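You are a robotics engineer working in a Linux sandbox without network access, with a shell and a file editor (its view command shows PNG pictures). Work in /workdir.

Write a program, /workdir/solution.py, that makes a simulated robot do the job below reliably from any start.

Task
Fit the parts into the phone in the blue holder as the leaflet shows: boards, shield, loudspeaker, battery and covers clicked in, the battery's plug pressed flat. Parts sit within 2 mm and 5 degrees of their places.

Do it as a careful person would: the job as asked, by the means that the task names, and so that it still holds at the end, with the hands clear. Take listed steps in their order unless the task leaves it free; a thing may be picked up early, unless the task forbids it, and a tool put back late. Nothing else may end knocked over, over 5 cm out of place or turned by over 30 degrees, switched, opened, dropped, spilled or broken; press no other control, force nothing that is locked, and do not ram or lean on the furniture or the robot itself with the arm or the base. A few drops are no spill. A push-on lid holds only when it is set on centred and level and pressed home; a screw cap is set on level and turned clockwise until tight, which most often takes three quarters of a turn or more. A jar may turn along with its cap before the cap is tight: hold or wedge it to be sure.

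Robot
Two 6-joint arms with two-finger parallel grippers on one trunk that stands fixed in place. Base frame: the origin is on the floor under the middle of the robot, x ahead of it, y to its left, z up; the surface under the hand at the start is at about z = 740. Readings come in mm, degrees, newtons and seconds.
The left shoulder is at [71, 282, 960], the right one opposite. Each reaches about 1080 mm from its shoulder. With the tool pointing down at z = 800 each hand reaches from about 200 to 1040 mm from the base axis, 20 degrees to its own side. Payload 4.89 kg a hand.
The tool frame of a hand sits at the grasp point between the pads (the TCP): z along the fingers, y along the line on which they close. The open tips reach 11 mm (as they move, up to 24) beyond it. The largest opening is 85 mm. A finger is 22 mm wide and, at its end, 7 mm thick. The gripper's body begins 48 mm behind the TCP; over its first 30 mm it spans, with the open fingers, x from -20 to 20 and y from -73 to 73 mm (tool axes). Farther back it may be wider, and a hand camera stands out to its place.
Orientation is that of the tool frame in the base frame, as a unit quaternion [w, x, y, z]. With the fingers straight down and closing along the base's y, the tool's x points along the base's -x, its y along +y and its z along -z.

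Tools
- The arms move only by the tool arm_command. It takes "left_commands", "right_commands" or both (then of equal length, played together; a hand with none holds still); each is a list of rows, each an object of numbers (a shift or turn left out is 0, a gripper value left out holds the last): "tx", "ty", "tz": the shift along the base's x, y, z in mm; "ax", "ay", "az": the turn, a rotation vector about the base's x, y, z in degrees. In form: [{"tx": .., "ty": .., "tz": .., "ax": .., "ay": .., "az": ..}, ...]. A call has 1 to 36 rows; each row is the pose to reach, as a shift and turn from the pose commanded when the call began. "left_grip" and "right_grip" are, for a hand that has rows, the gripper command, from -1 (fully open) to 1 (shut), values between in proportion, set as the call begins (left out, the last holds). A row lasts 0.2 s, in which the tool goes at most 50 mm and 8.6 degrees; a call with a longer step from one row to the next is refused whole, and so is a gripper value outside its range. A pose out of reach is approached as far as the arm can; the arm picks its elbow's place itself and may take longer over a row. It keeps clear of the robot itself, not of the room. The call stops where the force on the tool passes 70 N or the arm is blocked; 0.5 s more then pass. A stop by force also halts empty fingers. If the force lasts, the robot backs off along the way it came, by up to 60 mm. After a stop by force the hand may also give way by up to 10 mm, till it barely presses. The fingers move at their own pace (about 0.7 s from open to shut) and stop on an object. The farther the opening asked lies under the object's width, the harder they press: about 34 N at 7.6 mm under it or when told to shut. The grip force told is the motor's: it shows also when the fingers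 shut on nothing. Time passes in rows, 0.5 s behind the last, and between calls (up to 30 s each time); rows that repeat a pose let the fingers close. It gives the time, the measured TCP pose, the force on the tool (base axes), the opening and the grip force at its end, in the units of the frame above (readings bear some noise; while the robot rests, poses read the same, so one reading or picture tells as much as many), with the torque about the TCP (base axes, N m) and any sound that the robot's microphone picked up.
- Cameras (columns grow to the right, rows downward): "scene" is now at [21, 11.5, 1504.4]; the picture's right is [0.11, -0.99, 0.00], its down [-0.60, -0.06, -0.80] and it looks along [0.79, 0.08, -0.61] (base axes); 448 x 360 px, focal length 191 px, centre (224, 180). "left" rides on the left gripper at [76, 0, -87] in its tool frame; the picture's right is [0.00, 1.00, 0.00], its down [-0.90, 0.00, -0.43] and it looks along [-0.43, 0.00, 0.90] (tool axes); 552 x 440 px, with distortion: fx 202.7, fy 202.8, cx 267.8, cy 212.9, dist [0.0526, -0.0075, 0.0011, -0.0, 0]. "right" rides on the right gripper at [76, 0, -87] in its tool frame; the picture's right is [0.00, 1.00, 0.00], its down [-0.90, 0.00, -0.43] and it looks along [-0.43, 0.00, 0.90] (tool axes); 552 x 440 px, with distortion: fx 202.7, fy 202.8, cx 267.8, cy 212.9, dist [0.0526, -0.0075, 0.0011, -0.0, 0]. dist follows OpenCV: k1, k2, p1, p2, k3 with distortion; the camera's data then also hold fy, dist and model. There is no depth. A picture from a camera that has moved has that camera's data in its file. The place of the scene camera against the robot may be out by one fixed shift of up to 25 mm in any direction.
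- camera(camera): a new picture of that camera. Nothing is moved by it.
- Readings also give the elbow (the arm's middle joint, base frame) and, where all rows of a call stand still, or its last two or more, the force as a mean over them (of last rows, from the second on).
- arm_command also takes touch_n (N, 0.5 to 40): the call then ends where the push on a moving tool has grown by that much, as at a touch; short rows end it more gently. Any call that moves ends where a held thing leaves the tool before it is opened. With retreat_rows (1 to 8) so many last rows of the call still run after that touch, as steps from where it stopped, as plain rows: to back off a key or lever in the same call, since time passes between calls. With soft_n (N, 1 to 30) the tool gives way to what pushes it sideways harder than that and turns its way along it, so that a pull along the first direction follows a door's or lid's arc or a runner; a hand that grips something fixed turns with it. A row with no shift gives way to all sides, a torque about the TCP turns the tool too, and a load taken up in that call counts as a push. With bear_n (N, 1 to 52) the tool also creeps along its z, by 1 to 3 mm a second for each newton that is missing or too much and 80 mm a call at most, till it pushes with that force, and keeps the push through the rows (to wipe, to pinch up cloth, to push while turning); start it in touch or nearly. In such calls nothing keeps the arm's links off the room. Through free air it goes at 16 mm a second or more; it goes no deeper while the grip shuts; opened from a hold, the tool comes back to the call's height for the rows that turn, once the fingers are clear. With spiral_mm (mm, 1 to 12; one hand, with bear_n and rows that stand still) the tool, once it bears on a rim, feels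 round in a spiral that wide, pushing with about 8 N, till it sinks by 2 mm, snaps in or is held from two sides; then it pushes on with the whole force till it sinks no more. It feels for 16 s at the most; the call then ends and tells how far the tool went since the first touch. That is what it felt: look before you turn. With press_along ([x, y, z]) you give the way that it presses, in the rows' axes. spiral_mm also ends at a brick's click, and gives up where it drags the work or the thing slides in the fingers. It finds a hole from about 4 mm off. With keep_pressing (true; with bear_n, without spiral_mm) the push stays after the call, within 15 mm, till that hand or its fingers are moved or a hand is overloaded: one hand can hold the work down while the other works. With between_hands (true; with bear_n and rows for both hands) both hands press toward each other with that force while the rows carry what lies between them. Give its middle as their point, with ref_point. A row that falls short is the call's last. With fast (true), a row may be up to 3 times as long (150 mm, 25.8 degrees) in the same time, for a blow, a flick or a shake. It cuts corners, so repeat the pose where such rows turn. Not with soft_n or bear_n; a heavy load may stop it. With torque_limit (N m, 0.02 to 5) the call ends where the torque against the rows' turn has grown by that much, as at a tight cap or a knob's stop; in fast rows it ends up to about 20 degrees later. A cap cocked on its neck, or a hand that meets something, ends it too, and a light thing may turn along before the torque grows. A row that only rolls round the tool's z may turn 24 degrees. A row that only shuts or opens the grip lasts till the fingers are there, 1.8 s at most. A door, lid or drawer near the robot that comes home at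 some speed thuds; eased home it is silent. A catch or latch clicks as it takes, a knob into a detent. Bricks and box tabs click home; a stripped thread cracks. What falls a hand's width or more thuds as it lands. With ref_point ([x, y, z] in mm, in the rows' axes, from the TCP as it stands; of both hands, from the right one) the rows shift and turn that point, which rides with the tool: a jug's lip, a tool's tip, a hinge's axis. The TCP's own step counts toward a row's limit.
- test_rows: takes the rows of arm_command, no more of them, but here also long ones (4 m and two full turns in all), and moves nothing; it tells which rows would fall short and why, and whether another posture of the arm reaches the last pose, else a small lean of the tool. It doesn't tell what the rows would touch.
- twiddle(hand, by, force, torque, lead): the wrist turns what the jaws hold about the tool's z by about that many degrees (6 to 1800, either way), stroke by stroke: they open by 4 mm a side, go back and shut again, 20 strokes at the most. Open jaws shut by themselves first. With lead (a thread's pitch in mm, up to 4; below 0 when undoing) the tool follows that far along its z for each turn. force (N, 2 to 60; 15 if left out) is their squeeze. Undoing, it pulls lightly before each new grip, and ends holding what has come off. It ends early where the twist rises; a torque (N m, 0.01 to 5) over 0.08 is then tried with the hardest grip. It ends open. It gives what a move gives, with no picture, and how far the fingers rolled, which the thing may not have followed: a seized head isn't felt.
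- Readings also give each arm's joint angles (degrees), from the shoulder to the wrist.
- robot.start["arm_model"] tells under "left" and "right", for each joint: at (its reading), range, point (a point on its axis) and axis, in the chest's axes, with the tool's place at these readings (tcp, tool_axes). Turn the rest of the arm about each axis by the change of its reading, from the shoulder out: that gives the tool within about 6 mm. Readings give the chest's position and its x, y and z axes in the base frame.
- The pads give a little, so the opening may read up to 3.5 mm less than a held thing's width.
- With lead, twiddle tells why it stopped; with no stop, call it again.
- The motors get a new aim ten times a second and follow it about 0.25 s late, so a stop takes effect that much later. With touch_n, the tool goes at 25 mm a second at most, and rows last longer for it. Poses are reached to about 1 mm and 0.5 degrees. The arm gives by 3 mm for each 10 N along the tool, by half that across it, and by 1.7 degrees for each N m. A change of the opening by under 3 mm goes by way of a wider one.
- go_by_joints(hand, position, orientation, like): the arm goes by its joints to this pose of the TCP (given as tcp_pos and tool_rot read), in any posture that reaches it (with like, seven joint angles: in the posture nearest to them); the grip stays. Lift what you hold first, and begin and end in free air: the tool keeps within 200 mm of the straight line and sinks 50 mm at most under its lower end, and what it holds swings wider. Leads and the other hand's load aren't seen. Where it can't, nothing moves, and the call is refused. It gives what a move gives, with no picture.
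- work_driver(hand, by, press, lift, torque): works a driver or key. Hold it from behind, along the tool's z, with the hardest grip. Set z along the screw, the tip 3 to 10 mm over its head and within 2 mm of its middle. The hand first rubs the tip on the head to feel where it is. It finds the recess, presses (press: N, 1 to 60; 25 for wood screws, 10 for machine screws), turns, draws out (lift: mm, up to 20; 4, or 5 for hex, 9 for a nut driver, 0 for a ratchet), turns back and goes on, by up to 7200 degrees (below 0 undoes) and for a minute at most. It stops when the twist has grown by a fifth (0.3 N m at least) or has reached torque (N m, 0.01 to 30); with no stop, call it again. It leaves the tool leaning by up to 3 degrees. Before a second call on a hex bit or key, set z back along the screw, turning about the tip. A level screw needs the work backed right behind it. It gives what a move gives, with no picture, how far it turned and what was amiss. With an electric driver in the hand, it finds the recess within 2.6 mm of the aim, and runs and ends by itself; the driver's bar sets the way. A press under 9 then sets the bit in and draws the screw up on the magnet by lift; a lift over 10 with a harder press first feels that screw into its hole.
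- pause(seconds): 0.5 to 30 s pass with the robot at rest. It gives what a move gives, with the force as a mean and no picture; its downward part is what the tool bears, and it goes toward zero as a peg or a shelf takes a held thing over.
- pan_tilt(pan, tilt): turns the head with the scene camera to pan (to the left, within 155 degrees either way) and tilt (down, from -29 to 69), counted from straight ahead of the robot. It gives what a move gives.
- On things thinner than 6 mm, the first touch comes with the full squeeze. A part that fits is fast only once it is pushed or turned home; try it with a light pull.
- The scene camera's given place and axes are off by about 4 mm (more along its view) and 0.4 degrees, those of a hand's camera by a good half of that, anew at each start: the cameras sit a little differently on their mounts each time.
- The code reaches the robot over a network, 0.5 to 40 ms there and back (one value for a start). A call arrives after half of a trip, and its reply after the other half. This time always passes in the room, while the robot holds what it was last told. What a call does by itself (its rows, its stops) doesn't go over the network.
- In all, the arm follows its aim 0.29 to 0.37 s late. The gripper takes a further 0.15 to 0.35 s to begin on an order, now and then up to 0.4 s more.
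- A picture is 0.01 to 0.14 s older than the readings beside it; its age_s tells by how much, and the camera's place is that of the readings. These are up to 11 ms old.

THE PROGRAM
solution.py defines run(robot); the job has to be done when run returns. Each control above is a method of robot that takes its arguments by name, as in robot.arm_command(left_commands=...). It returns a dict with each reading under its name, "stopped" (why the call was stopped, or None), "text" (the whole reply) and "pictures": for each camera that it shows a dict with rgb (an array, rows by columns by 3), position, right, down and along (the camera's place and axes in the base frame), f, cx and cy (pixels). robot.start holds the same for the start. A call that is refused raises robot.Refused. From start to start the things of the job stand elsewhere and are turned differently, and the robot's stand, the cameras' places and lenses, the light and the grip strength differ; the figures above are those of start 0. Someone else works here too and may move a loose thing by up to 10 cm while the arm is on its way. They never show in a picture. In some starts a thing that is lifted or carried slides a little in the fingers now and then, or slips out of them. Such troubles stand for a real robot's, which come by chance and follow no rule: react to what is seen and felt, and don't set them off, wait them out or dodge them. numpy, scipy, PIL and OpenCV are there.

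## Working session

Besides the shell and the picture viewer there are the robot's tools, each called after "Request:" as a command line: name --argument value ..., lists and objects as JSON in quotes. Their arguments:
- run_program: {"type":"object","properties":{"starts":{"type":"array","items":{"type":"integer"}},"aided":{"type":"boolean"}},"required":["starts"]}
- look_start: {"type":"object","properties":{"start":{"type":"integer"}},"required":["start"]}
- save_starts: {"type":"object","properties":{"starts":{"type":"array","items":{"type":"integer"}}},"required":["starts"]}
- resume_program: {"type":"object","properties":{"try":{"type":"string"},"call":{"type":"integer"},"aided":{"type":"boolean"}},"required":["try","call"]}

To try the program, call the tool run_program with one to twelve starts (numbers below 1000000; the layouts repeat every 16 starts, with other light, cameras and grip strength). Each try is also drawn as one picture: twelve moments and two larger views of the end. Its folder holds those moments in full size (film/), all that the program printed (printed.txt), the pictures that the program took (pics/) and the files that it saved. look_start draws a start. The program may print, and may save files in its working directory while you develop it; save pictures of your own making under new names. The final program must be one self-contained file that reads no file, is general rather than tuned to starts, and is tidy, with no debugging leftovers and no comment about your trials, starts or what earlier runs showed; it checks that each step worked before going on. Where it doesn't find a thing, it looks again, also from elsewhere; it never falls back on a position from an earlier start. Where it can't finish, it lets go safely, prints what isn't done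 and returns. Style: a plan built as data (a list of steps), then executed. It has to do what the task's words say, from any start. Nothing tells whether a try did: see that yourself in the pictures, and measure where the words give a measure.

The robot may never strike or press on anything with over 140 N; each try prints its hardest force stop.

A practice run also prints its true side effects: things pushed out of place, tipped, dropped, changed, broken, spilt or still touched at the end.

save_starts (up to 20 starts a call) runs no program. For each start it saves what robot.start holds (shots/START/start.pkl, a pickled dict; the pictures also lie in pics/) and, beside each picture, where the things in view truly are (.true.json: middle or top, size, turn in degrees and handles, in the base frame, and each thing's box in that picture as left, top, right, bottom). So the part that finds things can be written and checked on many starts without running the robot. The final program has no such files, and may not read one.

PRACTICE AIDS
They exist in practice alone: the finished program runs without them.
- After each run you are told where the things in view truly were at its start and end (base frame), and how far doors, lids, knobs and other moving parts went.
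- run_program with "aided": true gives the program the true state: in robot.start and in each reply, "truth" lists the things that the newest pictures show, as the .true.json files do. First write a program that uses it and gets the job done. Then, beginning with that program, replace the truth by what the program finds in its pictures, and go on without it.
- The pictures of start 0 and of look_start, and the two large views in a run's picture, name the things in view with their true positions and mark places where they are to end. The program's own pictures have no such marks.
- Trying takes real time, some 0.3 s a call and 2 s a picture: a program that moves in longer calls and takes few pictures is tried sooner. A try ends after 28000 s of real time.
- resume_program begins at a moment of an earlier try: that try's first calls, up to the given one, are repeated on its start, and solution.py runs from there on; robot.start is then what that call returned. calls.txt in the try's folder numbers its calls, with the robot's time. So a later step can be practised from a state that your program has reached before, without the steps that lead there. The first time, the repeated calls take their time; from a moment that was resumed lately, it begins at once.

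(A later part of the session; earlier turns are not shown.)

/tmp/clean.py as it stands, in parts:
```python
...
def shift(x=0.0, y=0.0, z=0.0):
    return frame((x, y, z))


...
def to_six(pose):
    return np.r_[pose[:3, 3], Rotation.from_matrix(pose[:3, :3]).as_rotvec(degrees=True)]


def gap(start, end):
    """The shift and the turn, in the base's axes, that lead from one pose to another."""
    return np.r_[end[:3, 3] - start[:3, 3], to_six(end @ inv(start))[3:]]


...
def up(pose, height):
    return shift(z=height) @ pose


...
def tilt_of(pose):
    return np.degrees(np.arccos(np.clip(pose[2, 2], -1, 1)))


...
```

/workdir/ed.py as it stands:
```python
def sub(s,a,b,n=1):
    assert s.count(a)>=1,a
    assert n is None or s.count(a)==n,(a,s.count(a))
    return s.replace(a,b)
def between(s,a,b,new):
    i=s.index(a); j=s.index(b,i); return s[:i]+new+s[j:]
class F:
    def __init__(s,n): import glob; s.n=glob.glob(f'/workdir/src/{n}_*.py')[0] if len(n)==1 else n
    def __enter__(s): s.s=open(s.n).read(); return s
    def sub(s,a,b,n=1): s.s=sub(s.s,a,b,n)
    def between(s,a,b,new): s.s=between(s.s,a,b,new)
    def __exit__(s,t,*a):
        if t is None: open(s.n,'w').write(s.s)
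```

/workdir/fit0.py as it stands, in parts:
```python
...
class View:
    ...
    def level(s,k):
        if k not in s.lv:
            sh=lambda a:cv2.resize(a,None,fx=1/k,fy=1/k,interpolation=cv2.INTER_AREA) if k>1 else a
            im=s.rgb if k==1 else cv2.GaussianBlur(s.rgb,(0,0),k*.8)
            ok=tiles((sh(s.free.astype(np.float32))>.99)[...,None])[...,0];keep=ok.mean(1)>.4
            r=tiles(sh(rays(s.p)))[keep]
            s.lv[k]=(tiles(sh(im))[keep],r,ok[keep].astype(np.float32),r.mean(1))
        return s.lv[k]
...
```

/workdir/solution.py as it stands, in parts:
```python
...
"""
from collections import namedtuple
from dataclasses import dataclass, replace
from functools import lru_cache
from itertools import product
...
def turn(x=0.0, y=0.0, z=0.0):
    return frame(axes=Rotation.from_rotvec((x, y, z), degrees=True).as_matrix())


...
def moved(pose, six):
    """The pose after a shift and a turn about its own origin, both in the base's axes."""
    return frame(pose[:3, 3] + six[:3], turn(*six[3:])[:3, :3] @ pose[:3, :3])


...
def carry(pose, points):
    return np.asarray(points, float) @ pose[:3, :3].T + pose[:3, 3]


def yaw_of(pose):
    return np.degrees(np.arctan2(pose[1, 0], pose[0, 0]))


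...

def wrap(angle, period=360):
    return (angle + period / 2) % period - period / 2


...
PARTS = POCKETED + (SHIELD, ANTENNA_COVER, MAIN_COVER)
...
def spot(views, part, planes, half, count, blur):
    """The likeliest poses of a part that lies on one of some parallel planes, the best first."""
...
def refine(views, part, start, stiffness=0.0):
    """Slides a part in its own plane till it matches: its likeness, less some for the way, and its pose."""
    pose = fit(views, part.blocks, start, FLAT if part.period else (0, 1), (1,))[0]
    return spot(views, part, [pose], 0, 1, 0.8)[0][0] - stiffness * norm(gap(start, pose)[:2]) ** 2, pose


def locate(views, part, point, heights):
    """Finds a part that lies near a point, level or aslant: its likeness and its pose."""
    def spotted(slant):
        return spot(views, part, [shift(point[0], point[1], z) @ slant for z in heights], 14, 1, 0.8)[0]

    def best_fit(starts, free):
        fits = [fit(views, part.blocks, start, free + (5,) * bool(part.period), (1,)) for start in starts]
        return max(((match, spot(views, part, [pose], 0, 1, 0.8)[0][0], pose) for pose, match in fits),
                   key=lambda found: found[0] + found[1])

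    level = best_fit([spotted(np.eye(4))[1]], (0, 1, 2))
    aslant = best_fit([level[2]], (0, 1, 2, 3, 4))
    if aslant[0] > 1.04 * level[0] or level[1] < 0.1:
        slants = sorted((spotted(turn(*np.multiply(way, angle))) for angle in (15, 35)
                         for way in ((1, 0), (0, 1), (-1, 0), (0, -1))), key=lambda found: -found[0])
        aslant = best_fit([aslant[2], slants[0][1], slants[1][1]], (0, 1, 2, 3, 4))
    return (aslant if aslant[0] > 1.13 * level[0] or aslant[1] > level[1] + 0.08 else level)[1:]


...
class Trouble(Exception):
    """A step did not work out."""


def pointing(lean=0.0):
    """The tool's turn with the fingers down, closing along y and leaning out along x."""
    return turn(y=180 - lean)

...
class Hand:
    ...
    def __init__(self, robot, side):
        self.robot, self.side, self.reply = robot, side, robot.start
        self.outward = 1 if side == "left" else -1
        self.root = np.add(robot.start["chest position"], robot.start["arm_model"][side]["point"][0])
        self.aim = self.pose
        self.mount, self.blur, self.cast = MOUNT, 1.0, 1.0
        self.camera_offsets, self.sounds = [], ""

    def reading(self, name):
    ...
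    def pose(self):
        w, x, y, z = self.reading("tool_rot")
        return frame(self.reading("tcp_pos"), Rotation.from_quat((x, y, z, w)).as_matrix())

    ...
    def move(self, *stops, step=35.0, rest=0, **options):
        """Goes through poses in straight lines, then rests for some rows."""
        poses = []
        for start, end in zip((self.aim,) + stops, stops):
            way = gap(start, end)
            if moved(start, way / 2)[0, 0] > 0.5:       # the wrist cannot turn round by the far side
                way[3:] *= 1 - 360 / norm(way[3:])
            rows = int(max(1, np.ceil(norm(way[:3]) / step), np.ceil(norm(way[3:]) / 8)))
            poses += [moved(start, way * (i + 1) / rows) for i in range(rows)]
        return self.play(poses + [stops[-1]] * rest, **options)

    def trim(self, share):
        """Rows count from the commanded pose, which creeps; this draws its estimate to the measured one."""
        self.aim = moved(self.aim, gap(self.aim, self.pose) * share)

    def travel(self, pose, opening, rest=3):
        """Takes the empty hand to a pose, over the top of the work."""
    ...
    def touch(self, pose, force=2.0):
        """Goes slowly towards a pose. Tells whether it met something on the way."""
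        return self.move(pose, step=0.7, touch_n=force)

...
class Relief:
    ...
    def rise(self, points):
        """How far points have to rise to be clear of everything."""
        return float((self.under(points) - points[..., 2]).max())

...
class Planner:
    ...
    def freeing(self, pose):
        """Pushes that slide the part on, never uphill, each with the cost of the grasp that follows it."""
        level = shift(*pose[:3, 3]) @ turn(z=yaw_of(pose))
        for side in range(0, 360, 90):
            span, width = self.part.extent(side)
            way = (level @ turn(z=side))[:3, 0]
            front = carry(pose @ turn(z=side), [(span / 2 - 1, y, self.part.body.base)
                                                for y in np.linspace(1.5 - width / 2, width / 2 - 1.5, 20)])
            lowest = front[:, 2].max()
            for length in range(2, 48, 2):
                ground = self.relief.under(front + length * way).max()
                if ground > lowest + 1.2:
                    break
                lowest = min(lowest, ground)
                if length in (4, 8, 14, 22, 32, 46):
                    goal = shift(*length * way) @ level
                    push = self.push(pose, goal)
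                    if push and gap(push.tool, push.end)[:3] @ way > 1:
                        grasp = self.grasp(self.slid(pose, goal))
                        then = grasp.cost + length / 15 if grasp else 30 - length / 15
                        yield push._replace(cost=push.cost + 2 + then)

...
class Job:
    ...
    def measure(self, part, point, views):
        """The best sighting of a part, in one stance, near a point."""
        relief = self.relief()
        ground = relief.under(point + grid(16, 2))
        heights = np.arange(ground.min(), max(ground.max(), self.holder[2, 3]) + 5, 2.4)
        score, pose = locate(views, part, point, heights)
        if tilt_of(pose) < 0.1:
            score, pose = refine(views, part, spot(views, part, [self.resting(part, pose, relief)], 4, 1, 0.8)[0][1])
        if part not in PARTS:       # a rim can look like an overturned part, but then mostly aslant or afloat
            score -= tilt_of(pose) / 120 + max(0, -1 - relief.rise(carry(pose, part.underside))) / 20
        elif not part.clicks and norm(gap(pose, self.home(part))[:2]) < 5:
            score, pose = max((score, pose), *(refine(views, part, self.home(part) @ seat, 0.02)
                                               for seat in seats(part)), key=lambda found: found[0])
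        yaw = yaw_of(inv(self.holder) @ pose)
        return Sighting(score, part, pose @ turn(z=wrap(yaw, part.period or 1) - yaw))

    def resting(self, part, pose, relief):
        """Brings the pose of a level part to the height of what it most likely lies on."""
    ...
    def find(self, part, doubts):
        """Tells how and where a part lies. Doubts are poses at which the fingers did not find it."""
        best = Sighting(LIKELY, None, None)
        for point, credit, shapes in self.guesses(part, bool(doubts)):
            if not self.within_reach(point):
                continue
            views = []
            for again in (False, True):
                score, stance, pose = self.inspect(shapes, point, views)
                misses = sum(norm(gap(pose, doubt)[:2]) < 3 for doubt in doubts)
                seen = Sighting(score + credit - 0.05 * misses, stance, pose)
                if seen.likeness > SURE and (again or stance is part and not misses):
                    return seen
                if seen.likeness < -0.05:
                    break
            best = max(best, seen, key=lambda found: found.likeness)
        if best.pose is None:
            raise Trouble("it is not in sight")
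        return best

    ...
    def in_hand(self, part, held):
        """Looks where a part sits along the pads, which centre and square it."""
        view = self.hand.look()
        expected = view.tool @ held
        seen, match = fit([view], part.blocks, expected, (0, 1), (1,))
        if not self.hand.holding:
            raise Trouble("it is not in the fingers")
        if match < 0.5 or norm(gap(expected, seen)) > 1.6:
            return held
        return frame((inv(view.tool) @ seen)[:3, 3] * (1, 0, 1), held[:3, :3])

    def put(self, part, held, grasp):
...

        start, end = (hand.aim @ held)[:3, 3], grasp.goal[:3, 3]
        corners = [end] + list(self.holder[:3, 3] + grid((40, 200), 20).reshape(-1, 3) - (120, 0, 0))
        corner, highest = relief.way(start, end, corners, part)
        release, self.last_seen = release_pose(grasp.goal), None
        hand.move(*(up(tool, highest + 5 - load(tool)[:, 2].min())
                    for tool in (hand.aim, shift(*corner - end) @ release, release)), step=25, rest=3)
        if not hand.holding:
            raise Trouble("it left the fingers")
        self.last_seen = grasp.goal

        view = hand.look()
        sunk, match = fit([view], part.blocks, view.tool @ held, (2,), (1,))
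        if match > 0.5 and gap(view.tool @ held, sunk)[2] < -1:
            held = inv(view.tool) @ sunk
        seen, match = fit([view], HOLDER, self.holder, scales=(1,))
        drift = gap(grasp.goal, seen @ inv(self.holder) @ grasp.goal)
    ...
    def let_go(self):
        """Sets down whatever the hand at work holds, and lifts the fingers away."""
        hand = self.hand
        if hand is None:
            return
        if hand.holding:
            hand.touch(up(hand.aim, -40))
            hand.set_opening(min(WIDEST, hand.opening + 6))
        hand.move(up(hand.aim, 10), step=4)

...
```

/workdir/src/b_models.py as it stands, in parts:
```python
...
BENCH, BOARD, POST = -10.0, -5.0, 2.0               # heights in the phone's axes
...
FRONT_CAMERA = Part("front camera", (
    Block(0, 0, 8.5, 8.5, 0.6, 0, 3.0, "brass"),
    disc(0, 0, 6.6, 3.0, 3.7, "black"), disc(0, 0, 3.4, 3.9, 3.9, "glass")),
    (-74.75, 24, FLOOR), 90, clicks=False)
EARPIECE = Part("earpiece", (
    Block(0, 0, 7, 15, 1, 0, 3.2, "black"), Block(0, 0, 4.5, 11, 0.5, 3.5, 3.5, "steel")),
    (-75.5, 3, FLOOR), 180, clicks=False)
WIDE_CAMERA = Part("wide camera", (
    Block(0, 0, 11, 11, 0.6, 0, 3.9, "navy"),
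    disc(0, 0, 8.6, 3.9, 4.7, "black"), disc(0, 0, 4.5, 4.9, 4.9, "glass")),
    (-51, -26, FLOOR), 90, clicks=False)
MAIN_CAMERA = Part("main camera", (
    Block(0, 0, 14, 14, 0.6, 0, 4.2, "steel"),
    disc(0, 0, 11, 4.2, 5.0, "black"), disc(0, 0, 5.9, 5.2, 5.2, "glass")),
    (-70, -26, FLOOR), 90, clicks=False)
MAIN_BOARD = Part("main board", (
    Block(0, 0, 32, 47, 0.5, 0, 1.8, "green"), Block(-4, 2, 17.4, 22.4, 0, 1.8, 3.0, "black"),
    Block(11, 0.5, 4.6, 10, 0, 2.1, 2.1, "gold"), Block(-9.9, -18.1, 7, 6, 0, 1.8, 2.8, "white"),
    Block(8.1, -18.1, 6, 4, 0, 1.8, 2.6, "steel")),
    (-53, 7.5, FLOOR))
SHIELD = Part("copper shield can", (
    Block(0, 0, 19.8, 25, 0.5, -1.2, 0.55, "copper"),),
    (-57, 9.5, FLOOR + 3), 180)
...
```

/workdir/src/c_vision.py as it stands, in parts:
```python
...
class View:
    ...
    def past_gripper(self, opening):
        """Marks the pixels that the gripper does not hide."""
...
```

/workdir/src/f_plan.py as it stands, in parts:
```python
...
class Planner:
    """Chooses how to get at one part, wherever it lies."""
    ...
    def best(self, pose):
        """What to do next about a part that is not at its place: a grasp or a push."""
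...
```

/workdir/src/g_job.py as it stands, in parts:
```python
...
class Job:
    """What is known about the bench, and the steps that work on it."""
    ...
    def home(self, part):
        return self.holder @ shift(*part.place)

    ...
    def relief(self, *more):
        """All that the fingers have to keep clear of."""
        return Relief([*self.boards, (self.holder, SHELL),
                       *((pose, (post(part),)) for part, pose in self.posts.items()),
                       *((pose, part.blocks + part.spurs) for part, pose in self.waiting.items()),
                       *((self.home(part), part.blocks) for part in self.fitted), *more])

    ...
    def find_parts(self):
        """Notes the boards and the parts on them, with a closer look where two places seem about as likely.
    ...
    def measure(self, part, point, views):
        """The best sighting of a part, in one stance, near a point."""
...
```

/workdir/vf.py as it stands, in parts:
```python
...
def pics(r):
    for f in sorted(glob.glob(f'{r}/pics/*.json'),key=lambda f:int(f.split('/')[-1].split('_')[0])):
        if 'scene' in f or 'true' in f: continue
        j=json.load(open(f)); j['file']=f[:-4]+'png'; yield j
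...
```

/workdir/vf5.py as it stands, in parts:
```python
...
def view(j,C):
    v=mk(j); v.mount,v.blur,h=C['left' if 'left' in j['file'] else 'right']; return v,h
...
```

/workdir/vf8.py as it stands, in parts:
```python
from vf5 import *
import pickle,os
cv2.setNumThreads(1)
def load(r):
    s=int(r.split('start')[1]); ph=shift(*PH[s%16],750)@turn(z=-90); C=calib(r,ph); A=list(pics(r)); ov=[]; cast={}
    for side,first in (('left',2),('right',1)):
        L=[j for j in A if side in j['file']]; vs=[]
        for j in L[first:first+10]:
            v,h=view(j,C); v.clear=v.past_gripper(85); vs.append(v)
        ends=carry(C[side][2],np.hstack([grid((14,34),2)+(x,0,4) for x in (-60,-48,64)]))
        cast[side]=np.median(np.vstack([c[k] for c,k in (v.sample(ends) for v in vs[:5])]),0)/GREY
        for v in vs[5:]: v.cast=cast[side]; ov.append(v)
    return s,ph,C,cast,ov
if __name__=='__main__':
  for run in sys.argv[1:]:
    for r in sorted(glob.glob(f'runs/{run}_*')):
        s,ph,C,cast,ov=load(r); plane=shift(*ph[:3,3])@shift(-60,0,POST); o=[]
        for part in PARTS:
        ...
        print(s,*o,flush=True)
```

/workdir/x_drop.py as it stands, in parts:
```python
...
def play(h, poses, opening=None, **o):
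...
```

View /workdir/pics/seq180.png

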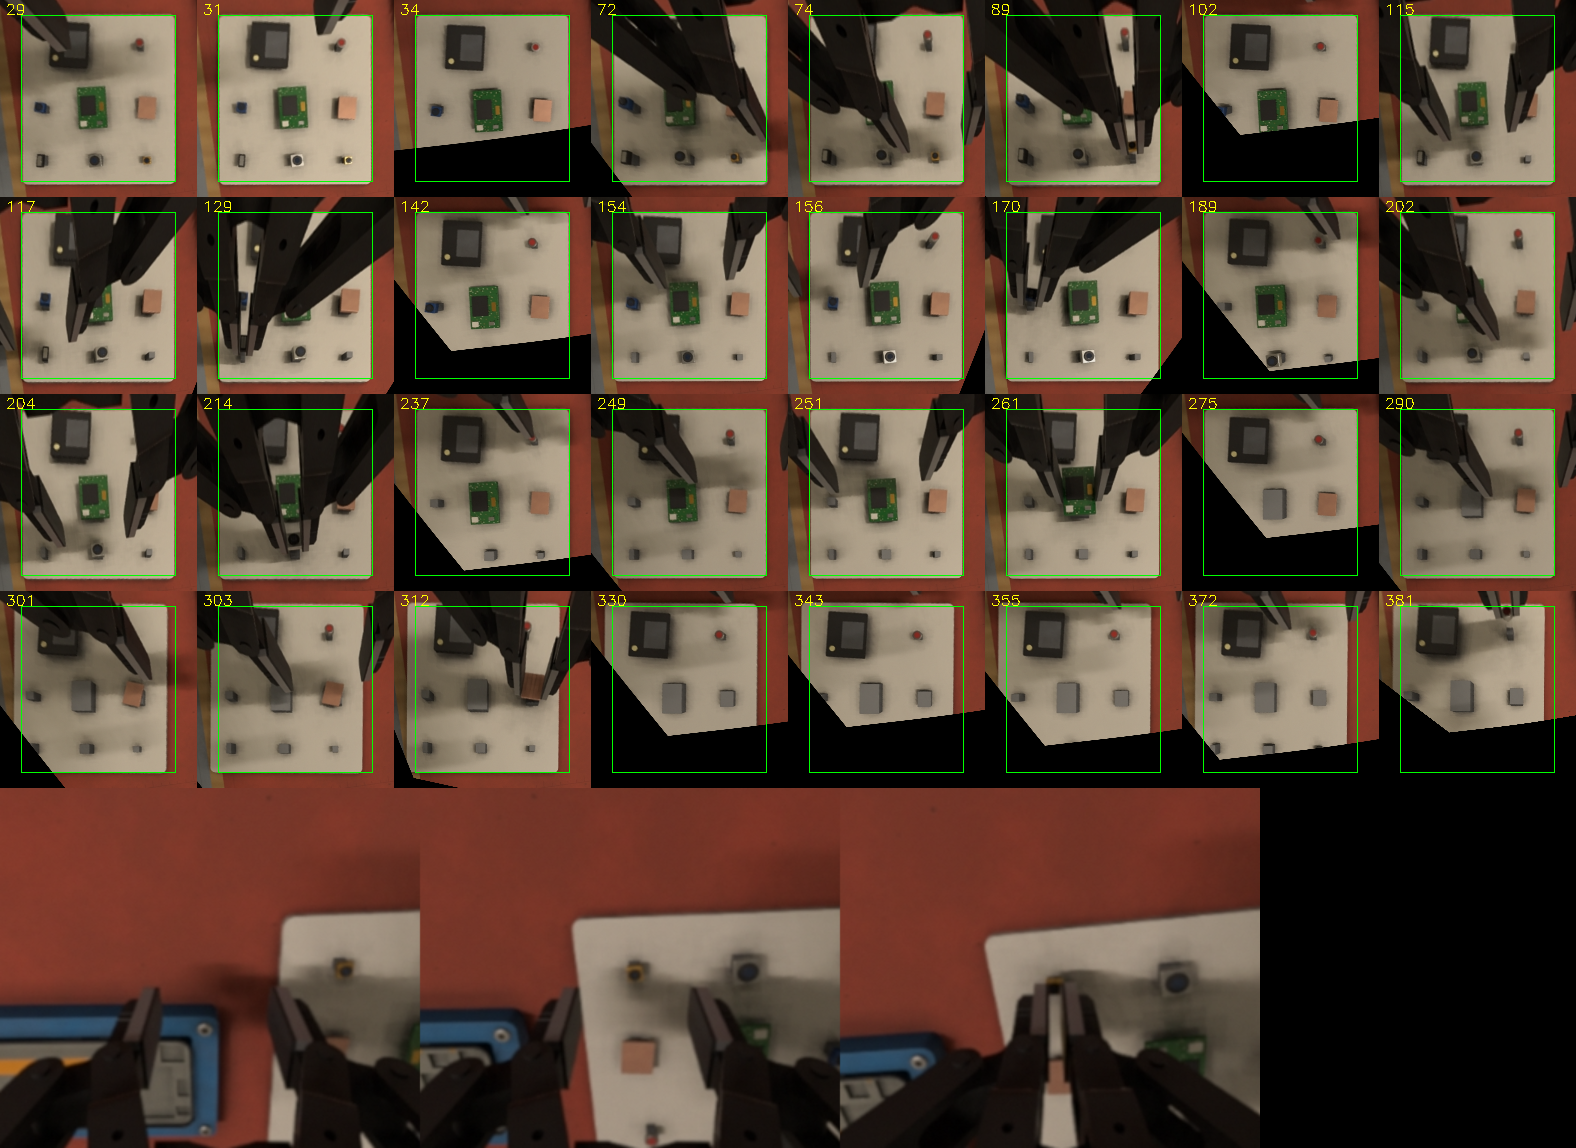

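View /workdir/pics/seq181.png

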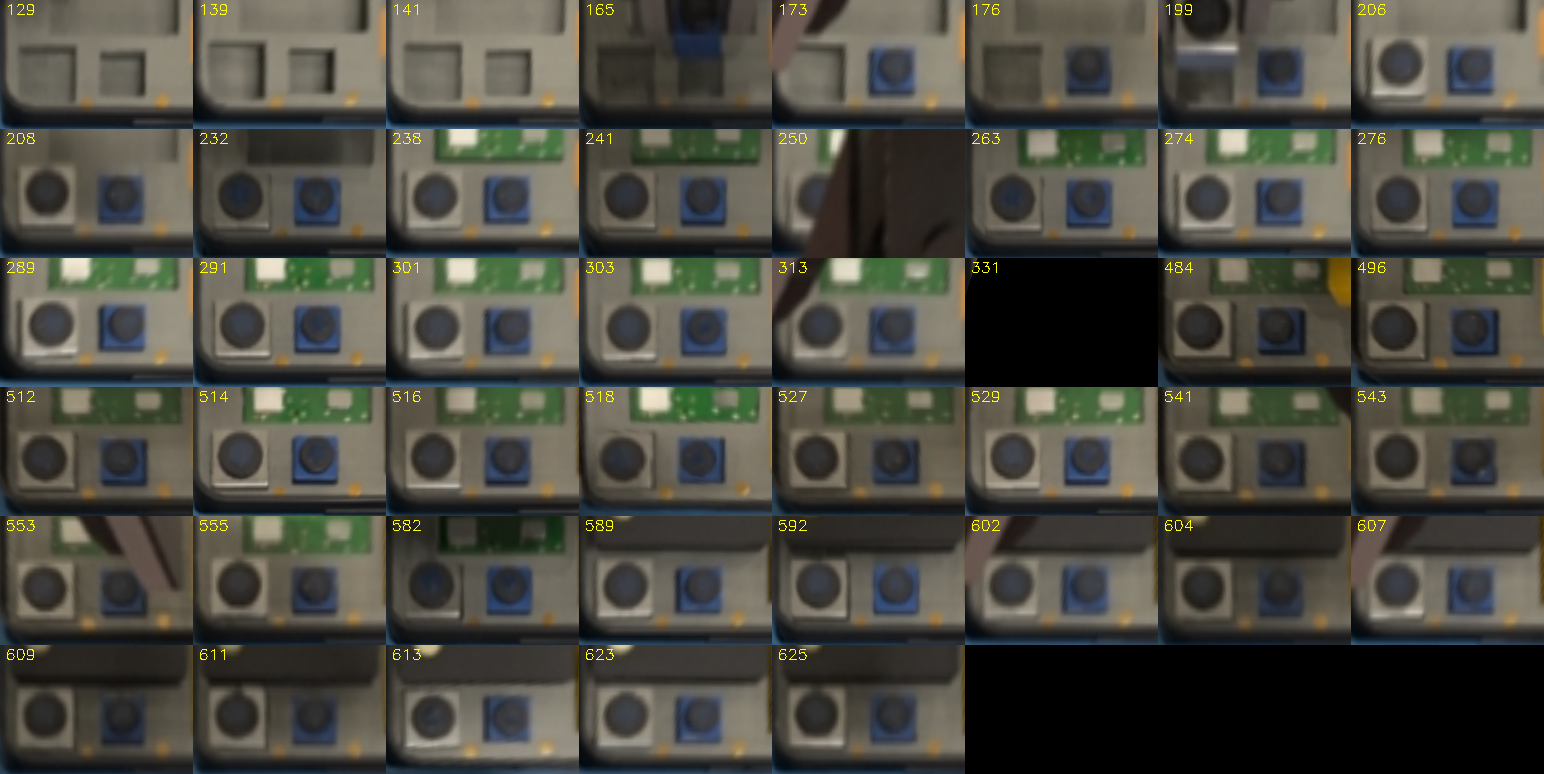

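```bash
cd /workdir && ls runs/044_start180/pics/*.png | sed 's/.*\///' | sort -n | tr '\n' ' ' | cut -c400-1100; echo; cat > replay.py <<'EOF'
from vf8 import *
import pickle,types
def job_of(r):
    s,ph,C,cast,ov=load(r)
    st=pickle.load(open(glob.glob('shots/*/start.pkl')[0],'rb'))
    j=Job(types.SimpleNamespace(start=st)); j.holder=C['left'][2]; j.hand=j.hands[0]
    j.overview={j.hands[0]:ov[:5],j.hands[1]:ov[5:]}
    import solution; m=solution.MARGIN; solution.MARGIN=1e-6; j.find_parts(); solution.MARGIN=m
    J={int(x['file'].split('/')[-1].split('_')[0]):x for x in pics(r)}
    def W(n,op):
        v,h=view(J[n],C); v.clear=v.past_gripper(op); v.cast=cast['left' if 'left' in J[n]['file'] else 'right']; return v
    return j,W,J
EOF
cat > /tmp/r1.py <<'EOF'
from replay import *
j,W,J=job_of('runs/044_start180')
print([np.round(to_six(b[0]),1) for b in j.boards], np.round(to_six(j.posts[SHIELD]),1))
for p in (FRONT_CAMERA,EARPIECE,WIDE_CAMERA,MAIN_CAMERA,MAIN_BOARD): j.waiting.pop(p); j.fitted.append(p)
pt=j.waiting.pop(SHIELD)[:3,3]
ns=[n for n in J if 280<n<295]; print(ns)
for ns in (ns,(301,303)):
    V=[W(n,60) for n in ns]; s=j.measure(SHIELD,pt,V); print(ns,round(float(s.likeness),3),np.round(to_six(s.pose),1),tilt_of(s.pose))
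    j.posts[SHIELD]=s.pose
    m=Planner(SHIELD,j.hands,j.relief(),j.home(SHIELD),shift(-130)@up(j.holder,BENCH+1.2),[]).best(s.pose); print(type(m).__name__,m.cost,np.round(to_six(m.tool),1), np.round(gap(m.tool,m.end),1) if isinstance(m,Push) else '')
cv2.imwrite('pics/t.png',np.hstack([cv2.imread(J[n]['file']) for n in J if 280<n<302]))
EOF
PYTHONPATH=. python3 /tmp/r1.py
```

```text
ng 115_left.png 117_left.png 129_left.png 131_left.png 142_left.png 144_left.png 154_left.png 156_left.png 170_left.png 172_left.png 189_left.png 191_left.png 202_left.png 204_left.png 214_left.png 216_left.png 237_left.png 239_left.png 249_left.png 251_left.png 261_left.png 263_left.png 275_left.png 277_left.png 288_left.png 290_left.png 301_left.png 303_left.png 312_left.png 315_left.png 330_left.png 332_left.png 343_left.png 345_left.png 355_left.png 357_left.png 370_left.png 372_left.png 381_left.png 383_left.png 397_left.png 399_left.png 411_left.png 413_left.png 423_right.png 426_right.png 437_right.png 439_right.png 451_right.png 453_right.png 467_right.png 469_right.png 481_right.png 
Traceback (most recent call last):
  File "/tmp/r1.py", line 1, in <module>
    from replay import *
  File "/workdir/replay.py", line 1, in <module>
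    from vf8 import *
  File "/workdir/vf8.py", line 1, in <module>
    from vf5 import *
  File "/workdir/vf5.py", line 1, in <module>
    from vf import *
  File "/workdir/vf.py", line 2, in <module>
    import sys,glob,json,cv2,numpy as np,importlib.util
ModuleNotFoundError: No module named 'cv2'
```

```bash
cd /workdir && cp /tmp/r1.py r1.py && python3 r1.py
```

```text
[array([798.6, 186.1, 745. ,   0. ,   0. , 172.1]), array([ 861.1, -275.5,  745. ,    0. ,    0. ,    7.6])] [779.3 129.9 752.    0.    0.   75. ]
[288, 290]
[288, 290] 0.343 [ 777.9  130.2  752.    -0.    -0.  -102.7] 1.7075472925031877e-06
Grasp 0.12504941091585398 [ 7.771e+02  1.304e+02  7.742e+02  1.970e+01  1.769e+02 -3.000e-01] 
(301, 303) 0.357 [ 783.7  142.8  753.2   -0.    -0.  -107.6] 8.537736462515939e-07
Grasp 0.1475601971692514 [ 7.829e+02  1.431e+02  7.754e+02  2.730e+01  1.759e+02 -5.000e-01] 
```

```bash
cd /workdir && python3 - <<'EOF'
import glob
L=[l.split() for l in open('runs/044_start180/calls.txt')]
P=sorted(int(f.split('/')[-1].split('_')[0]) for f in glob.glob('runs/044_start180/pics/*.png'))[3:]
k=0;t=0;n=0
for l in L:
    if l[3]=='camera': n=P[k];k+=1
    if 277<=n<=312: print(l[0],round(float(l[1])-t,1),l[3],n if l[3]=='camera' else '')
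    t=float(l[1])
EOF
cat src/z_debug.py | head -80
```

```text
240 0.0 camera 277
241 1.6 arm_command 
242 1.8 arm_command 
243 1.5 arm_command 
244 2.6 arm_command 
245 1.6 arm_command 
246 2.9 arm_command 
247 1.4 arm_command 
248 0.9 arm_command 
249 2.2 arm_command 
250 0.0 camera 288
251 2.1 arm_command 
252 0.0 camera 290
253 4.5 arm_command 
254 1.3 arm_command 
255 1.2 arm_command 
256 1.3 arm_command 
257 2.4 arm_command 
258 7.2 arm_command 
259 1.6 arm_command 
260 1.0 arm_command 
261 2.1 arm_command 
262 0.0 camera 301
263 1.9 arm_command 
264 0.0 camera 303
265 2.4 arm_command 
266 1.4 arm_command 
267 2.5 arm_command 
268 1.2 arm_command 
269 1.3 arm_command 
270 1.4 arm_command 
271 2.1 arm_command 
272 1.4 arm_command 
273 0.0 camera 312
274 4.0 arm_command 


import pickle, time, traceback
np.set_printoptions(precision=2, suppress=True, linewidth=200)
cv2.setNumThreads(1)
LOG = []; TRUTH = {}; CALLS = []; EVENTS = []; STATE = {}
class Spy:
    def __init__(s, r):
        s.r = r; s.start = r.start; s.Refused = r.Refused; s.n = 0; s.note(r.start); STATE['spy'] = s
    def note(s, rep):
        for t in rep.get('truth') or []: TRUTH[t['name']] = t
    def __getattr__(s, name):
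        def call(**k):
            rep = getattr(s.r, name)(**k); s.n += 1; s.note(rep)
            ex = [l.split('; the commanded')[0] for l in rep['text'].split('\n') if not l.startswith(('clock', 'left_', 'right_', 'chest', 'head', 'left joints', 'right joints', 'truth', 'taken')) and 'changed by as much' not in l and 'stops so far' not in l]
            if ex: print('   #', s.n, ex)
            CALLS.append((s.n, name, k, {a: b for a, b in rep.items() if a not in ('pictures', 'truth', 'text')}))
            return rep
        return call
_look = Hand.look
def look(s):
    v = _look(s)
    LOG.append(dict(n=s.robot.n, side=s.side, png=cv2.imencode('.png', v.rgb.astype(np.uint8))[1], lens=v.lens, dist=v.distortion, tool=v.tool, opening=s.opening, mount=v.mount, blur=v.blur, cast=v.cast,
                    by=[f.name for f in traceback.extract_stack()[:-1] if f.name not in ('look_from', 'wrapped', '<listcomp>')][-3:], truth=dict(TRUTH), notes={}))
    v.notes = LOG[-1]['notes']
    return v
Hand.look = look
def tr(part):
    t = TRUTH.get(part.name)
    return '' if not t else f"T{t['centre']} {t['yaw']} tilt {t['tilt']} {t['foot_top_z']}".replace('.0', '')
def P(pose): return f"{pose[:3, 3].round(1)} {yaw_of(pose):.1f} tilt {tilt_of(pose):.0f}"
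def ev(kind, part, text, **k):
    print(f"[{STATE['spy'].n}] {kind} {part.name[:14] if part else ''} {text}"); EVENTS.append(dict(n=STATE['spy'].n, kind=kind, part=part and part.name, truth=part and TRUTH.get(part.name), **k))
def after(cls, name, report):
    inner = getattr(cls, name)
    def wrapped(*a, **k):
        r = inner(*a, **k); report(r, *a, **k); return r
    wrapped.__name__ = name; setattr(cls, name, wrapped)
def OFF(j, part, pose):
    s = inv(j.home(part)) @ pose
    return np.r_[s[:3, 3], yaw_of(s), tilt_of(s)]
after(Job, 'calibrate', lambda r, j, side: ev('CALIB', None, f"{side} {P(j.holder)} blur {j.hand.blur:.2f} cast {j.hand.cast}", phone=j.holder))
after(Job, 'find_parts', lambda r, j: ev('PARTS', None, f"{len(j.posts)} boards {[(P(p), round(b[0].length), round(b[0].width)) for p, b in j.boards]} wrong {[p.name for p, q in j.posts.items() if p.name in TRUTH and norm(q[:2, 3] - TRUTH[p.name]['centre'][:2]) > 4]}", boards=[(p, [tuple(x) for x in b]) for p, b in j.boards], loose={p.name: q for p, q in j.posts.items()}))
after(Job, 'inspect', lambda r, j, shapes, point, views: ev('SEE', r[1], f"{r[0]:.2f} {'ube'[shapes.index(r[1])]}{len(views)} " + (f"off {OFF(j, r[1], r[2]).round(1)}" if norm(OFF(j, r[1], r[2])[:2]) < 9 else P(r[2])) + f" {tr(r[1])}", score=r[0], pose=r[2], off=OFF(j, r[1], r[2]), point=point, views=len(views), stance=shapes.index(r[1]), shapes=len(shapes)))
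after(Job, 'in_hand', lambda r, j, part, held: ev('HELD', part, f"{gap(held, r)[:3]} w {j.hand.opening} F {j.hand.reading('gripper_force')} {tr(part)}", pose=j.hand.pose @ r, d=gap(held, r)[:3]))
after(Job, 'press', lambda r, j, part, pose: ev('PRESS', part, f"{r} {j.hand.sounds}", ok=r))
after(Job, 'press_plug', lambda r, j: ev('PLUG', None, ''))
def said(r, p, pose):
    t = r.tool
    text = f"{r.hand.side} lean {np.degrees(np.arcsin(-t[2, 0])):.0f} head {wrap(yaw_of(t) + 180):.0f} cost {r.cost:.1f} grounded {r.grounded}"
    if isinstance(r, Push): ev('PUSH', p.part, text + f" way {gap(r.tool, r.end)[:3]}")
    else: ev('GRASP', p.part, text + f" span {r.grip.span} {'home' if norm(gap(p.home, r.goal)[:3]) < 1 else 'spare ' + P(r.goal)}")
after(Planner, 'best', said)
_fit = fit
def fit(views, blocks, pose, free=FLAT, scales=(2, 1)):
    r = _fit(views, blocks, pose, free, scales)
    if free == (2,):
        part = next(q for p in PARTS for q in stances(p) if q.blocks is blocks)
        ev('SUNK', part, f"{gap(pose, r[0])[2]:.2f} match {r[1]:.2f}", d=gap(pose, r[0])[2], match=r[1], pose=pose)
    return r
PLAN = [Step(s.words, getattr(Job, s.action.__name__), s.arguments) for s in PLAN]
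_run = run
def run(robot):
    t = time.time()
    try: _run(Spy(robot))
    except Exception: print(traceback.format_exc())
    pickle.dump(LOG, open('log.pkl', 'wb')); pickle.dump(CALLS, open('calls.pkl', 'wb')); pickle.dump(EVENTS, open('events.pkl', 'wb'))
    print('real', round(time.time() - t), 'cpu', round(time.process_time()))
    print('\n' * 4000)
```

View /workdir/pics/t.png

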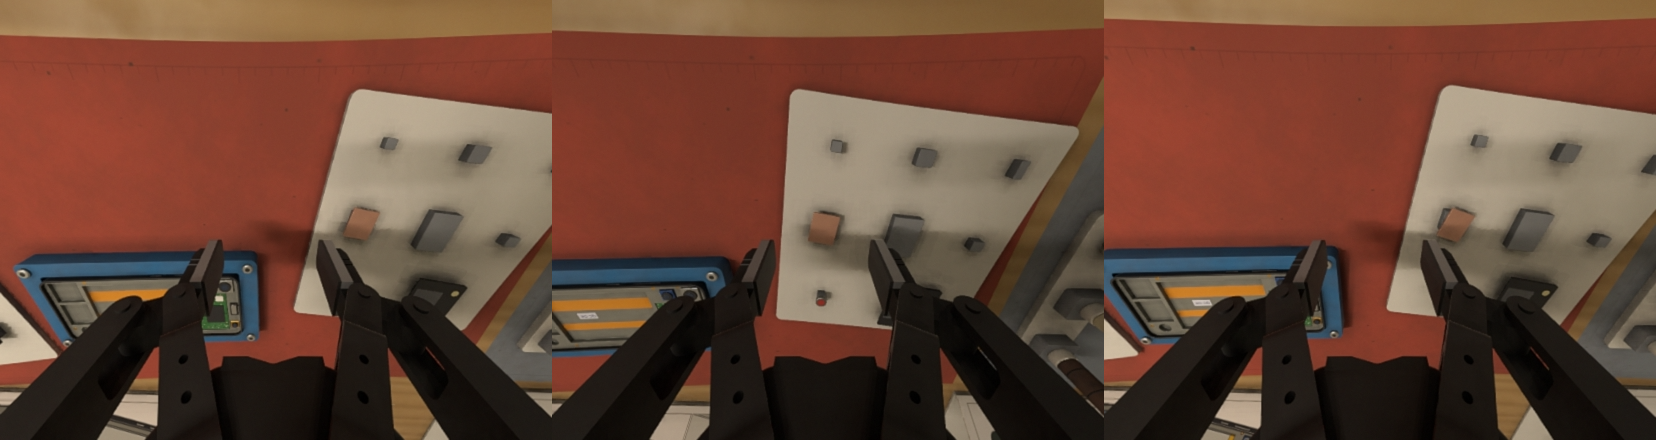

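```bash
cd /workdir && cat > r2.py <<'EOF'
from replay import *
import solution
j,W,J=job_of('runs/044_start180')
for p in (FRONT_CAMERA,EARPIECE,WIDE_CAMERA,MAIN_CAMERA,MAIN_BOARD): j.waiting.pop(p); j.fitted.append(p)
pt=j.waiting.pop(SHIELD)[:3,3]; P0=j.posts[SHIELD]
rng=np.random.default_rng(0); _l=solution.locate; L=[]
def loc(*a):
    r=_l(*a); L.append(r); return r
solution.locate=loc
for k in range(24):
    V=[W(n,60) for n in (288,290)]
    for v in V: v.tool=moved(v.tool,rng.normal(0,1,6)*(.2,.2,.2,.1,.1,.1))
    j.posts[SHIELD]=P0
    s=j.measure(SHIELD,pt+rng.normal(0,.5,3),V)
    j.posts[SHIELD]=s.pose
    m=Planner(SHIELD,j.hands,j.relief(),j.home(SHIELD),shift(-130)@up(j.holder,BENCH+1.2),[]).best(s.pose)
    print('raw',round(float(L[-1][0]),2),L[-1][1][:3,3].round(1),round(tilt_of(L[-1][1])),'|',round(float(s.likeness),2),s.pose[:3,3].round(1),round(tilt_of(s.pose)),type(m).__name__,round(m.cost,1), np.round(gap(m.tool,m.end)[:3],1) if isinstance(m,Push) else '')
EOF
python3 r2.py
```

```text
raw 0.36 [778.4 130.4 751.4] 0 | 0.34 [778.1 130.3 752. ] 0 Grasp 0.1 
raw 0.34 [778.  130.2 752.1] 0 | 0.35 [778.  130.2 752. ] 0 Grasp 0.1 
raw 0.35 [778.  130.4 751.5] 0 | 0.34 [777.9 130.3 752. ] 0 Grasp 0.1 
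raw 0.36 [777.3 130.2 752.9] 0 | 0.38 [777.8 130.5 752. ] 0 Grasp 0.1 
raw 0.35 [778.4 130.4 751.5] 0 | 0.34 [778.2 130.4 752. ] 0 Grasp 0.1 
raw 0.36 [777.7 130.1 751.7] 0 | 0.35 [777.6 130.  752. ] 0 Grasp 0.1 
raw 0.35 [777.6 130.  752.2] 0 | 0.36 [777.7 130.1 752. ] 0 Grasp 0.1 
raw 0.35 [778.3 130.4 751.2] 0 | 0.33 [777.9 130.3 752. ] 0 Grasp 0.1 
raw 0.37 [778.2 130.3 751.1] 0 | 0.35 [777.6 130.1 752. ] 0 Grasp 0.1 
raw 0.34 [775.6 131.5 749. ] 17 | 0.34 [775.6 131.5 749. ] 17 Push 3.0 [ 9.2 23.8  0. ]
raw 0.36 [778.2 130.1 751.3] 0 | 0.34 [777.8 130.  752. ] 0 Grasp 0.1 
raw 0.35 [778.1 130.5 751.4] 0 | 0.34 [777.9 130.5 752. ] 0 Grasp 0.1 
raw 0.36 [778.7 130.6 750.5] 0 | 0.34 [778.  130.5 752. ] 0 Grasp 0.1 
raw 0.37 [778.5 130.1 750.8] 0 | 0.34 [777.9 129.9 752. ] 0 Grasp 0.1 
raw 0.34 [775.2 131.5 749.5] 17 | 0.34 [775.2 131.5 749.5] 17 Push 3.0 [ 9.4 23.7  0. ]
raw 0.37 [778.5 130.6 750.9] 0 | 0.35 [777.8 130.3 752. ] 0 Grasp 0.1 
raw 0.34 [776.1 132.  747.8] 17 | 0.34 [776.1 132.  747.8] 17 Push 3.0 [ 9.3 23.7  0. ]
raw 0.36 [778.2 130.2 751.1] 0 | 0.34 [777.8 129.9 752. ] 0 Grasp 0.1 
raw 0.36 [778.2 130.3 751.2] 0 | 0.35 [777.7 130.1 752. ] 0 Grasp 0.1 
raw 0.37 [778.6 130.5 750.1] 0 | 0.33 [777.7 130.3 752. ] 0 Grasp 0.1 
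raw 0.34 [775.9 131.4 748.3] 17 | 0.34 [775.9 131.4 748.3] 17 Push 3.0 [ 9.2 23.8  0. ]
raw 0.36 [778.3 130.2 750.9] 0 | 0.34 [777.8 130.  752. ] 0 Grasp 0.1 
raw 0.36 [778.3 130.  751.6] 0 | 0.35 [778.1 129.9 752. ] 0 Grasp 0.1 
raw 0.35 [778.  130.3 752.1] 0 | 0.35 [778.1 130.3 752. ] 0 Grasp 0.1 
```

```bash
cd /workdir && cp -r src old/src11 && cat > e.py <<'EOF'
from ed import *
with F('a') as f:
    f.sub('''from collections import namedtuple
''','''from collections import namedtuple
from contextlib import suppress
''')
with F('e') as f:
    f.sub('''    """A step did not work out."""
''','''    """A step did not work out."""


class Slip(Trouble):
    """A part has left the fingers."""
''')
    f.sub('''                self.aim = self.pose
                raise Trouble(stopped''','''                self.aim = self.pose
                if "left the tool" in stopped:
                    raise Slip("it left the fingers")
                raise Trouble(stopped''')
    f.sub('''        poses = []
        for start, end in zip((self.aim,) + stops, stops):''','''        poses, laden = [], self.holding
        for start, end in zip((self.aim,) + stops, stops):''')
    f.sub('''        return self.play(poses + [stops[-1]] * rest, **options)
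''','''        try:
            return self.play(poses + [stops[-1]] * rest, **options)
        except Slip:
            if laden:
                raise
        return self.move(*stops, step=step, rest=rest, **options)      # that was late word of an earlier slip
''')
with F('g') as f:
    f.sub('''            hand.touch(up(hand.aim, -40))
''','''            with suppress(Slip):
                hand.touch(up(hand.aim, -40))
''')
    f.sub('''            raise Trouble("it is not in the fingers")''','''            raise Slip("it is not in the fingers")''')
    f.sub('''            raise Trouble("it left the fingers")''','''            raise Slip("it is no longer in the fingers")''')
    f.sub('''        if tilt_of(pose) < 0.1:
            score, pose = refine(views, part, spot(views, part, [self.resting(part, pose, relief)], 4, 1, 0.8)[0][1])
''','''        buried = part in PARTS and relief.rise(carry(pose, (0, 0, part.top))) > 1      # then the slant is false
        if tilt_of(pose) < 0.1 or buried:
            plane = self.resting(part, levelled(pose), relief)
            score, pose = refine(views, part, spot(views, part, [plane], 4, 1, 0.8)[0][1])
''')
    f.sub('''(again or stance is part and not misses):''','''(again or stance is part and not misses and tilt_of(pose) < 5):''')
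with F('f') as f:
    f.sub('''level = shift(*pose[:3, 3]) @ turn(z=yaw_of(pose))''','''level = levelled(pose)''')
with F('a') as f:
    f.sub('''def wrap(angle''','''def levelled(pose):
    return shift(*pose[:3, 3]) @ turn(z=yaw_of(pose))


def wrap(angle''')
EOF
python3 e.py && cat src/[a-g]_*.py > solution.py && python3 -c "import solution; print('ok')" && awk 'length>120' solution.py | wc -l && cp solution.py old/clean_045.py && python3 r2.py | awk '{print $NF=="" ? $0 : $0}' | grep -c Grasp; python3 r2.py | grep " 17 |"; cat x_drop.py; cat mk.sh; cat pq.sh
```

```text
ok
0
24
raw 0.34 [775.6 131.5 749. ] 17 | 0.34 [778.  130.3 752. ] 0 Grasp 0.1 
raw 0.34 [775.2 131.5 749.5] 17 | 0.35 [777.8 130.4 752. ] 0 Grasp 0.1 
raw 0.34 [776.1 132.  747.8] 17 | 0.27 [772.6 130.8 752. ] 0 Grasp 0.7 
raw 0.34 [775.9 131.4 748.3] 17 | 0.27 [772.6 130.4 752. ] 0 Grasp 0.7 

import random
DROPPED = set(); CHANCE = 1.0
_put, _play = Job.put, Hand.play
def put(j, part, held, grasp):
    if part not in DROPPED and random.random() < CHANCE: STATE['drop'] = (part, grasp.grip.span)
    DROPPED.add(part)
    return _put(j, part, held, grasp)
def play(h, poses, opening=None, **o):
    if 'drop' not in STATE: return _play(h, poses, opening, **o)
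    part, span = STATE.pop('drop'); k = random.randrange(0, max(1, len(poses) - 4))
    if k: _play(h, poses[:k])
    ev('DROP', part, f'row {k} of {len(poses)}')
    _play(h, poses[k:k + 5], min(85, span + 4))
    raise Trouble('dropped')
Job.put, Hand.play = put, play
_fit_part = Job.fit_part
ATTEMPTS = 12
def fit_part(j, part):
    n = STATE['n0'] = STATE['spy'].n
    try: _fit_part(j, part); ev('DONE', part, f"calls {STATE['spy'].n - n} {tr(part)}", ok=True)
    except Exception as e:
        ev('DONE', part, f"FAILED {e} calls {STATE['spy'].n - n} {tr(part)}", ok=False)
        if not isinstance(e, Trouble): print(traceback.format_exc())
        j.let_go()
Job.fit_part = fit_part
_find = Job.find
def find(j, part, doubts):
    if STATE['spy'].n - STATE['n0'] > 280: raise Trouble('budget')
    return _find(j, part, doubts)
Job.find = find
PLAN = [Step(s.words, getattr(Job, s.action.__name__), s.arguments) for s in PLAN]
cd /workdir; cat src/[a-g]_*.py src/z_debug.py "$@" > solution.py; python3 -c "import solution"; date
grep -a -v '^$' runs/$1/printed.txt | awk -F'[][]' -v a=$2 -v b=$3 '/^\[/{n=$2+0} n>=a&&n<=b' | sed -E 's/(front|wide|main) camera|earpiece|vibration mot(o|or)//; s/ tilt 0//g; s/\[74[0-9], 7[45][0-9]\]//; s/  */ /g; s/grounded True/G/; s/grounded False/-/; s/. Looking again.//' | cut -c1-110
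```

```bash
cd /workdir && cat > e.py <<'EOF'
from ed import *
with F('a') as f:
    f.sub('''def levelled(pose):
    return shift(*pose[:3, 3]) @ turn(z=yaw_of(pose))


''','')
with F('f') as f:
    f.sub('''level = levelled(pose)''','''level = shift(*pose[:3, 3]) @ turn(z=yaw_of(pose))''')
with F('d') as f:
    f.sub('''"""Finds a part that lies near a point, level or aslant: its likeness and its pose."""''','''"""Finds a part that lies near a point, level or aslant: its likeness, its pose, and its pose if level."""''')
    f.sub('''    return (aslant if aslant[0] > 1.13 * level[0] or aslant[1] > level[1] + 0.08 else level)[1:]
''','''    _, score, pose = aslant if aslant[0] > 1.13 * level[0] or aslant[1] > level[1] + 0.08 else level
    return score, pose, level[2]
''')
with F('g') as f:
    f.sub('''        score, pose = locate(''','''        score, pose, level = locate(''')
    f.sub('''            plane = self.resting(part, levelled(pose), relief)
            score, pose = refine(views, part, spot(views, part, [plane], 4, 1, 0.8)[0][1])
''','''            score, pose = refine(views, part, spot(views, part, [self.resting(part, level, relief)], 4, 1, 0.8)[0][1])
''')
EOF
python3 e.py && cat src/[a-g]_*.py > solution.py && python3 -c "import solution; print('ok')" && awk 'length>120' solution.py | wc -l && cp solution.py old/clean_045.py && python3 r2.py | grep " 17 |"; grep -n "locate(" solution.py; diff old/clean_043.py solution.py; ls -d runs/*/log.pkl | sed 's/_start.*//' | uniq -c | tr '\n' ' '; ls *.py | tr '\n' ' '
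```

```text
ok
0
raw 0.34 [775.6 131.5 749. ] 17 | 0.34 [778.  130.3 752. ] 0 Grasp 0.1 
raw 0.34 [775.2 131.5 749.5] 17 | 0.35 [777.8 130.4 752. ] 0 Grasp 0.1 
raw 0.34 [776.1 132.  747.8] 17 | 0.33 [777.8 130.6 752. ] 0 Grasp 0.1 
raw 0.34 [775.9 131.4 748.3] 17 | 0.33 [777.9 130.  752. ] 0 Grasp 0.1 
546:def locate(views, part, point, heights):
1134:        score, pose, level = locate(views, part, point, heights)
5a6
> from contextlib import suppress
546c547
<     """Finds a part that lies near a point, level or aslant: its likeness and its pose."""
---
>     """Finds a part that lies near a point, level or aslant: its likeness, its pose, and its pose if level."""
561c562,563
<     return (aslant if aslant[0] > 1.13 * level[0] or aslant[1] > level[1] + 0.08 else level)[1:]
---
>     _, score, pose = aslant if aslant[0] > 1.13 * level[0] or aslant[1] > level[1] + 0.08 else level
>     return score, pose, level[2]
596a599,602
> class Slip(Trouble):
>     """A part has left the fingers."""
> 
> 
685a692,693
>                 if "left the tool" in stopped:
>                     raise Slip("it left the fingers")
692c700
<         poses = []
---
>         poses, laden = [], self.holding
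699c707,712
<         return self.play(poses + [stops[-1]] * rest, **options)
---
>         try:
>             return self.play(poses + [stops[-1]] * rest, **options)
>         except Slip:
>             if laden:
>                 raise
>         return self.move(*stops, step=step, rest=rest, **options)      # that was late word of an earlier slip
1121,1123c1134,1137
<         score, pose = locate(views, part, point, heights)
<         if tilt_of(pose) < 0.1:
<             score, pose = refine(views, part, spot(views, part, [self.resting(part, pose, relief)], 4, 1, 0.8)[0][1])
---
>         score, pose, level = locate(views, part, point, heights)
>         buried = part in PARTS and relief.rise(carry(pose, (0, 0, part.top))) > 1      # then the slant is false
>         if tilt_of(pose) < 0.1 or buried:
>             score, pose = refine(views, part, spot(views, part, [self.resting(part, level, relief)], 4, 1, 0.8)[0][1])
1179c1193
<                 if seen.likeness > SURE and (again or stance is part and not misses):
---
>                 if seen.likeness > SURE and (again or stance is part and not misses and tilt_of(pose) < 5):
1224c1238
<             raise Trouble("it is not in the fingers")
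---
>             raise Slip("it is not in the fingers")
1248c1262
<             raise Trouble("it left the fingers")
---
>             raise Slip("it is no longer in the fingers")
1311c1325,1326
<             hand.touch(up(hand.aim, -40))
---
>             with suppress(Slip):
>                 hand.touch(up(hand.aim, -40))
      1 runs/003       1 runs/005       1 runs/006       1 runs/007       2 runs/008       2 runs/009       2 runs/010       2 runs/011       1 runs/012       4 runs/013       6 runs/014       6 runs/015       8 runs/016       6 runs/017       8 runs/018       6 runs/020       5 runs/021      12 runs/022       6 runs/023      12 runs/024       6 runs/025       6 runs/026       6 runs/027       1 runs/031       1 runs/035       4 runs/038       6 runs/039       5 runs/040 c1.py c2.py c3.py c4.py c5.py c6.py calls.py cam.py ck.py d1.py d10.py d11.py d12.py d13.py d14.py d15.py d16.py d17.py d18.py d19.py d2.py d20.py d21.py d22.py d23.py d24.py d25.py d26.py d27.py d28.py d29.py d3.py d30.py d31.py d32.py d33.py d34.py d35.py d36.py d37.py d38.py d39.py d4.py d40.py d41.py d5.py d6.py d7.py d8.py d9.py ds.py e.py e1.py e10.py e2.py e3.py e4.py e5.py e6.py e7.py e8.py e9.py ed.py fit0.py gr.py hist.py hts.py lay.py mos.py mv.py p1.py p2.py p3.py p4.py p5.py p6.py p7.py r1.py r2.py replay.py rim.py rj.py sm.py solution.py t2.py t3.py t4.py t5.py truth.py vf.py vf10.py vf2.py vf3.py vf4.py vf5.py vf6.py vf7.py vf8.py vf9.py vis.py vw.py x_common.py x_drop.py x_flip.py x_plug.py x_rim.py x_rival.py x_tip.py x_turn.py x_wall.py xlib.py 
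```

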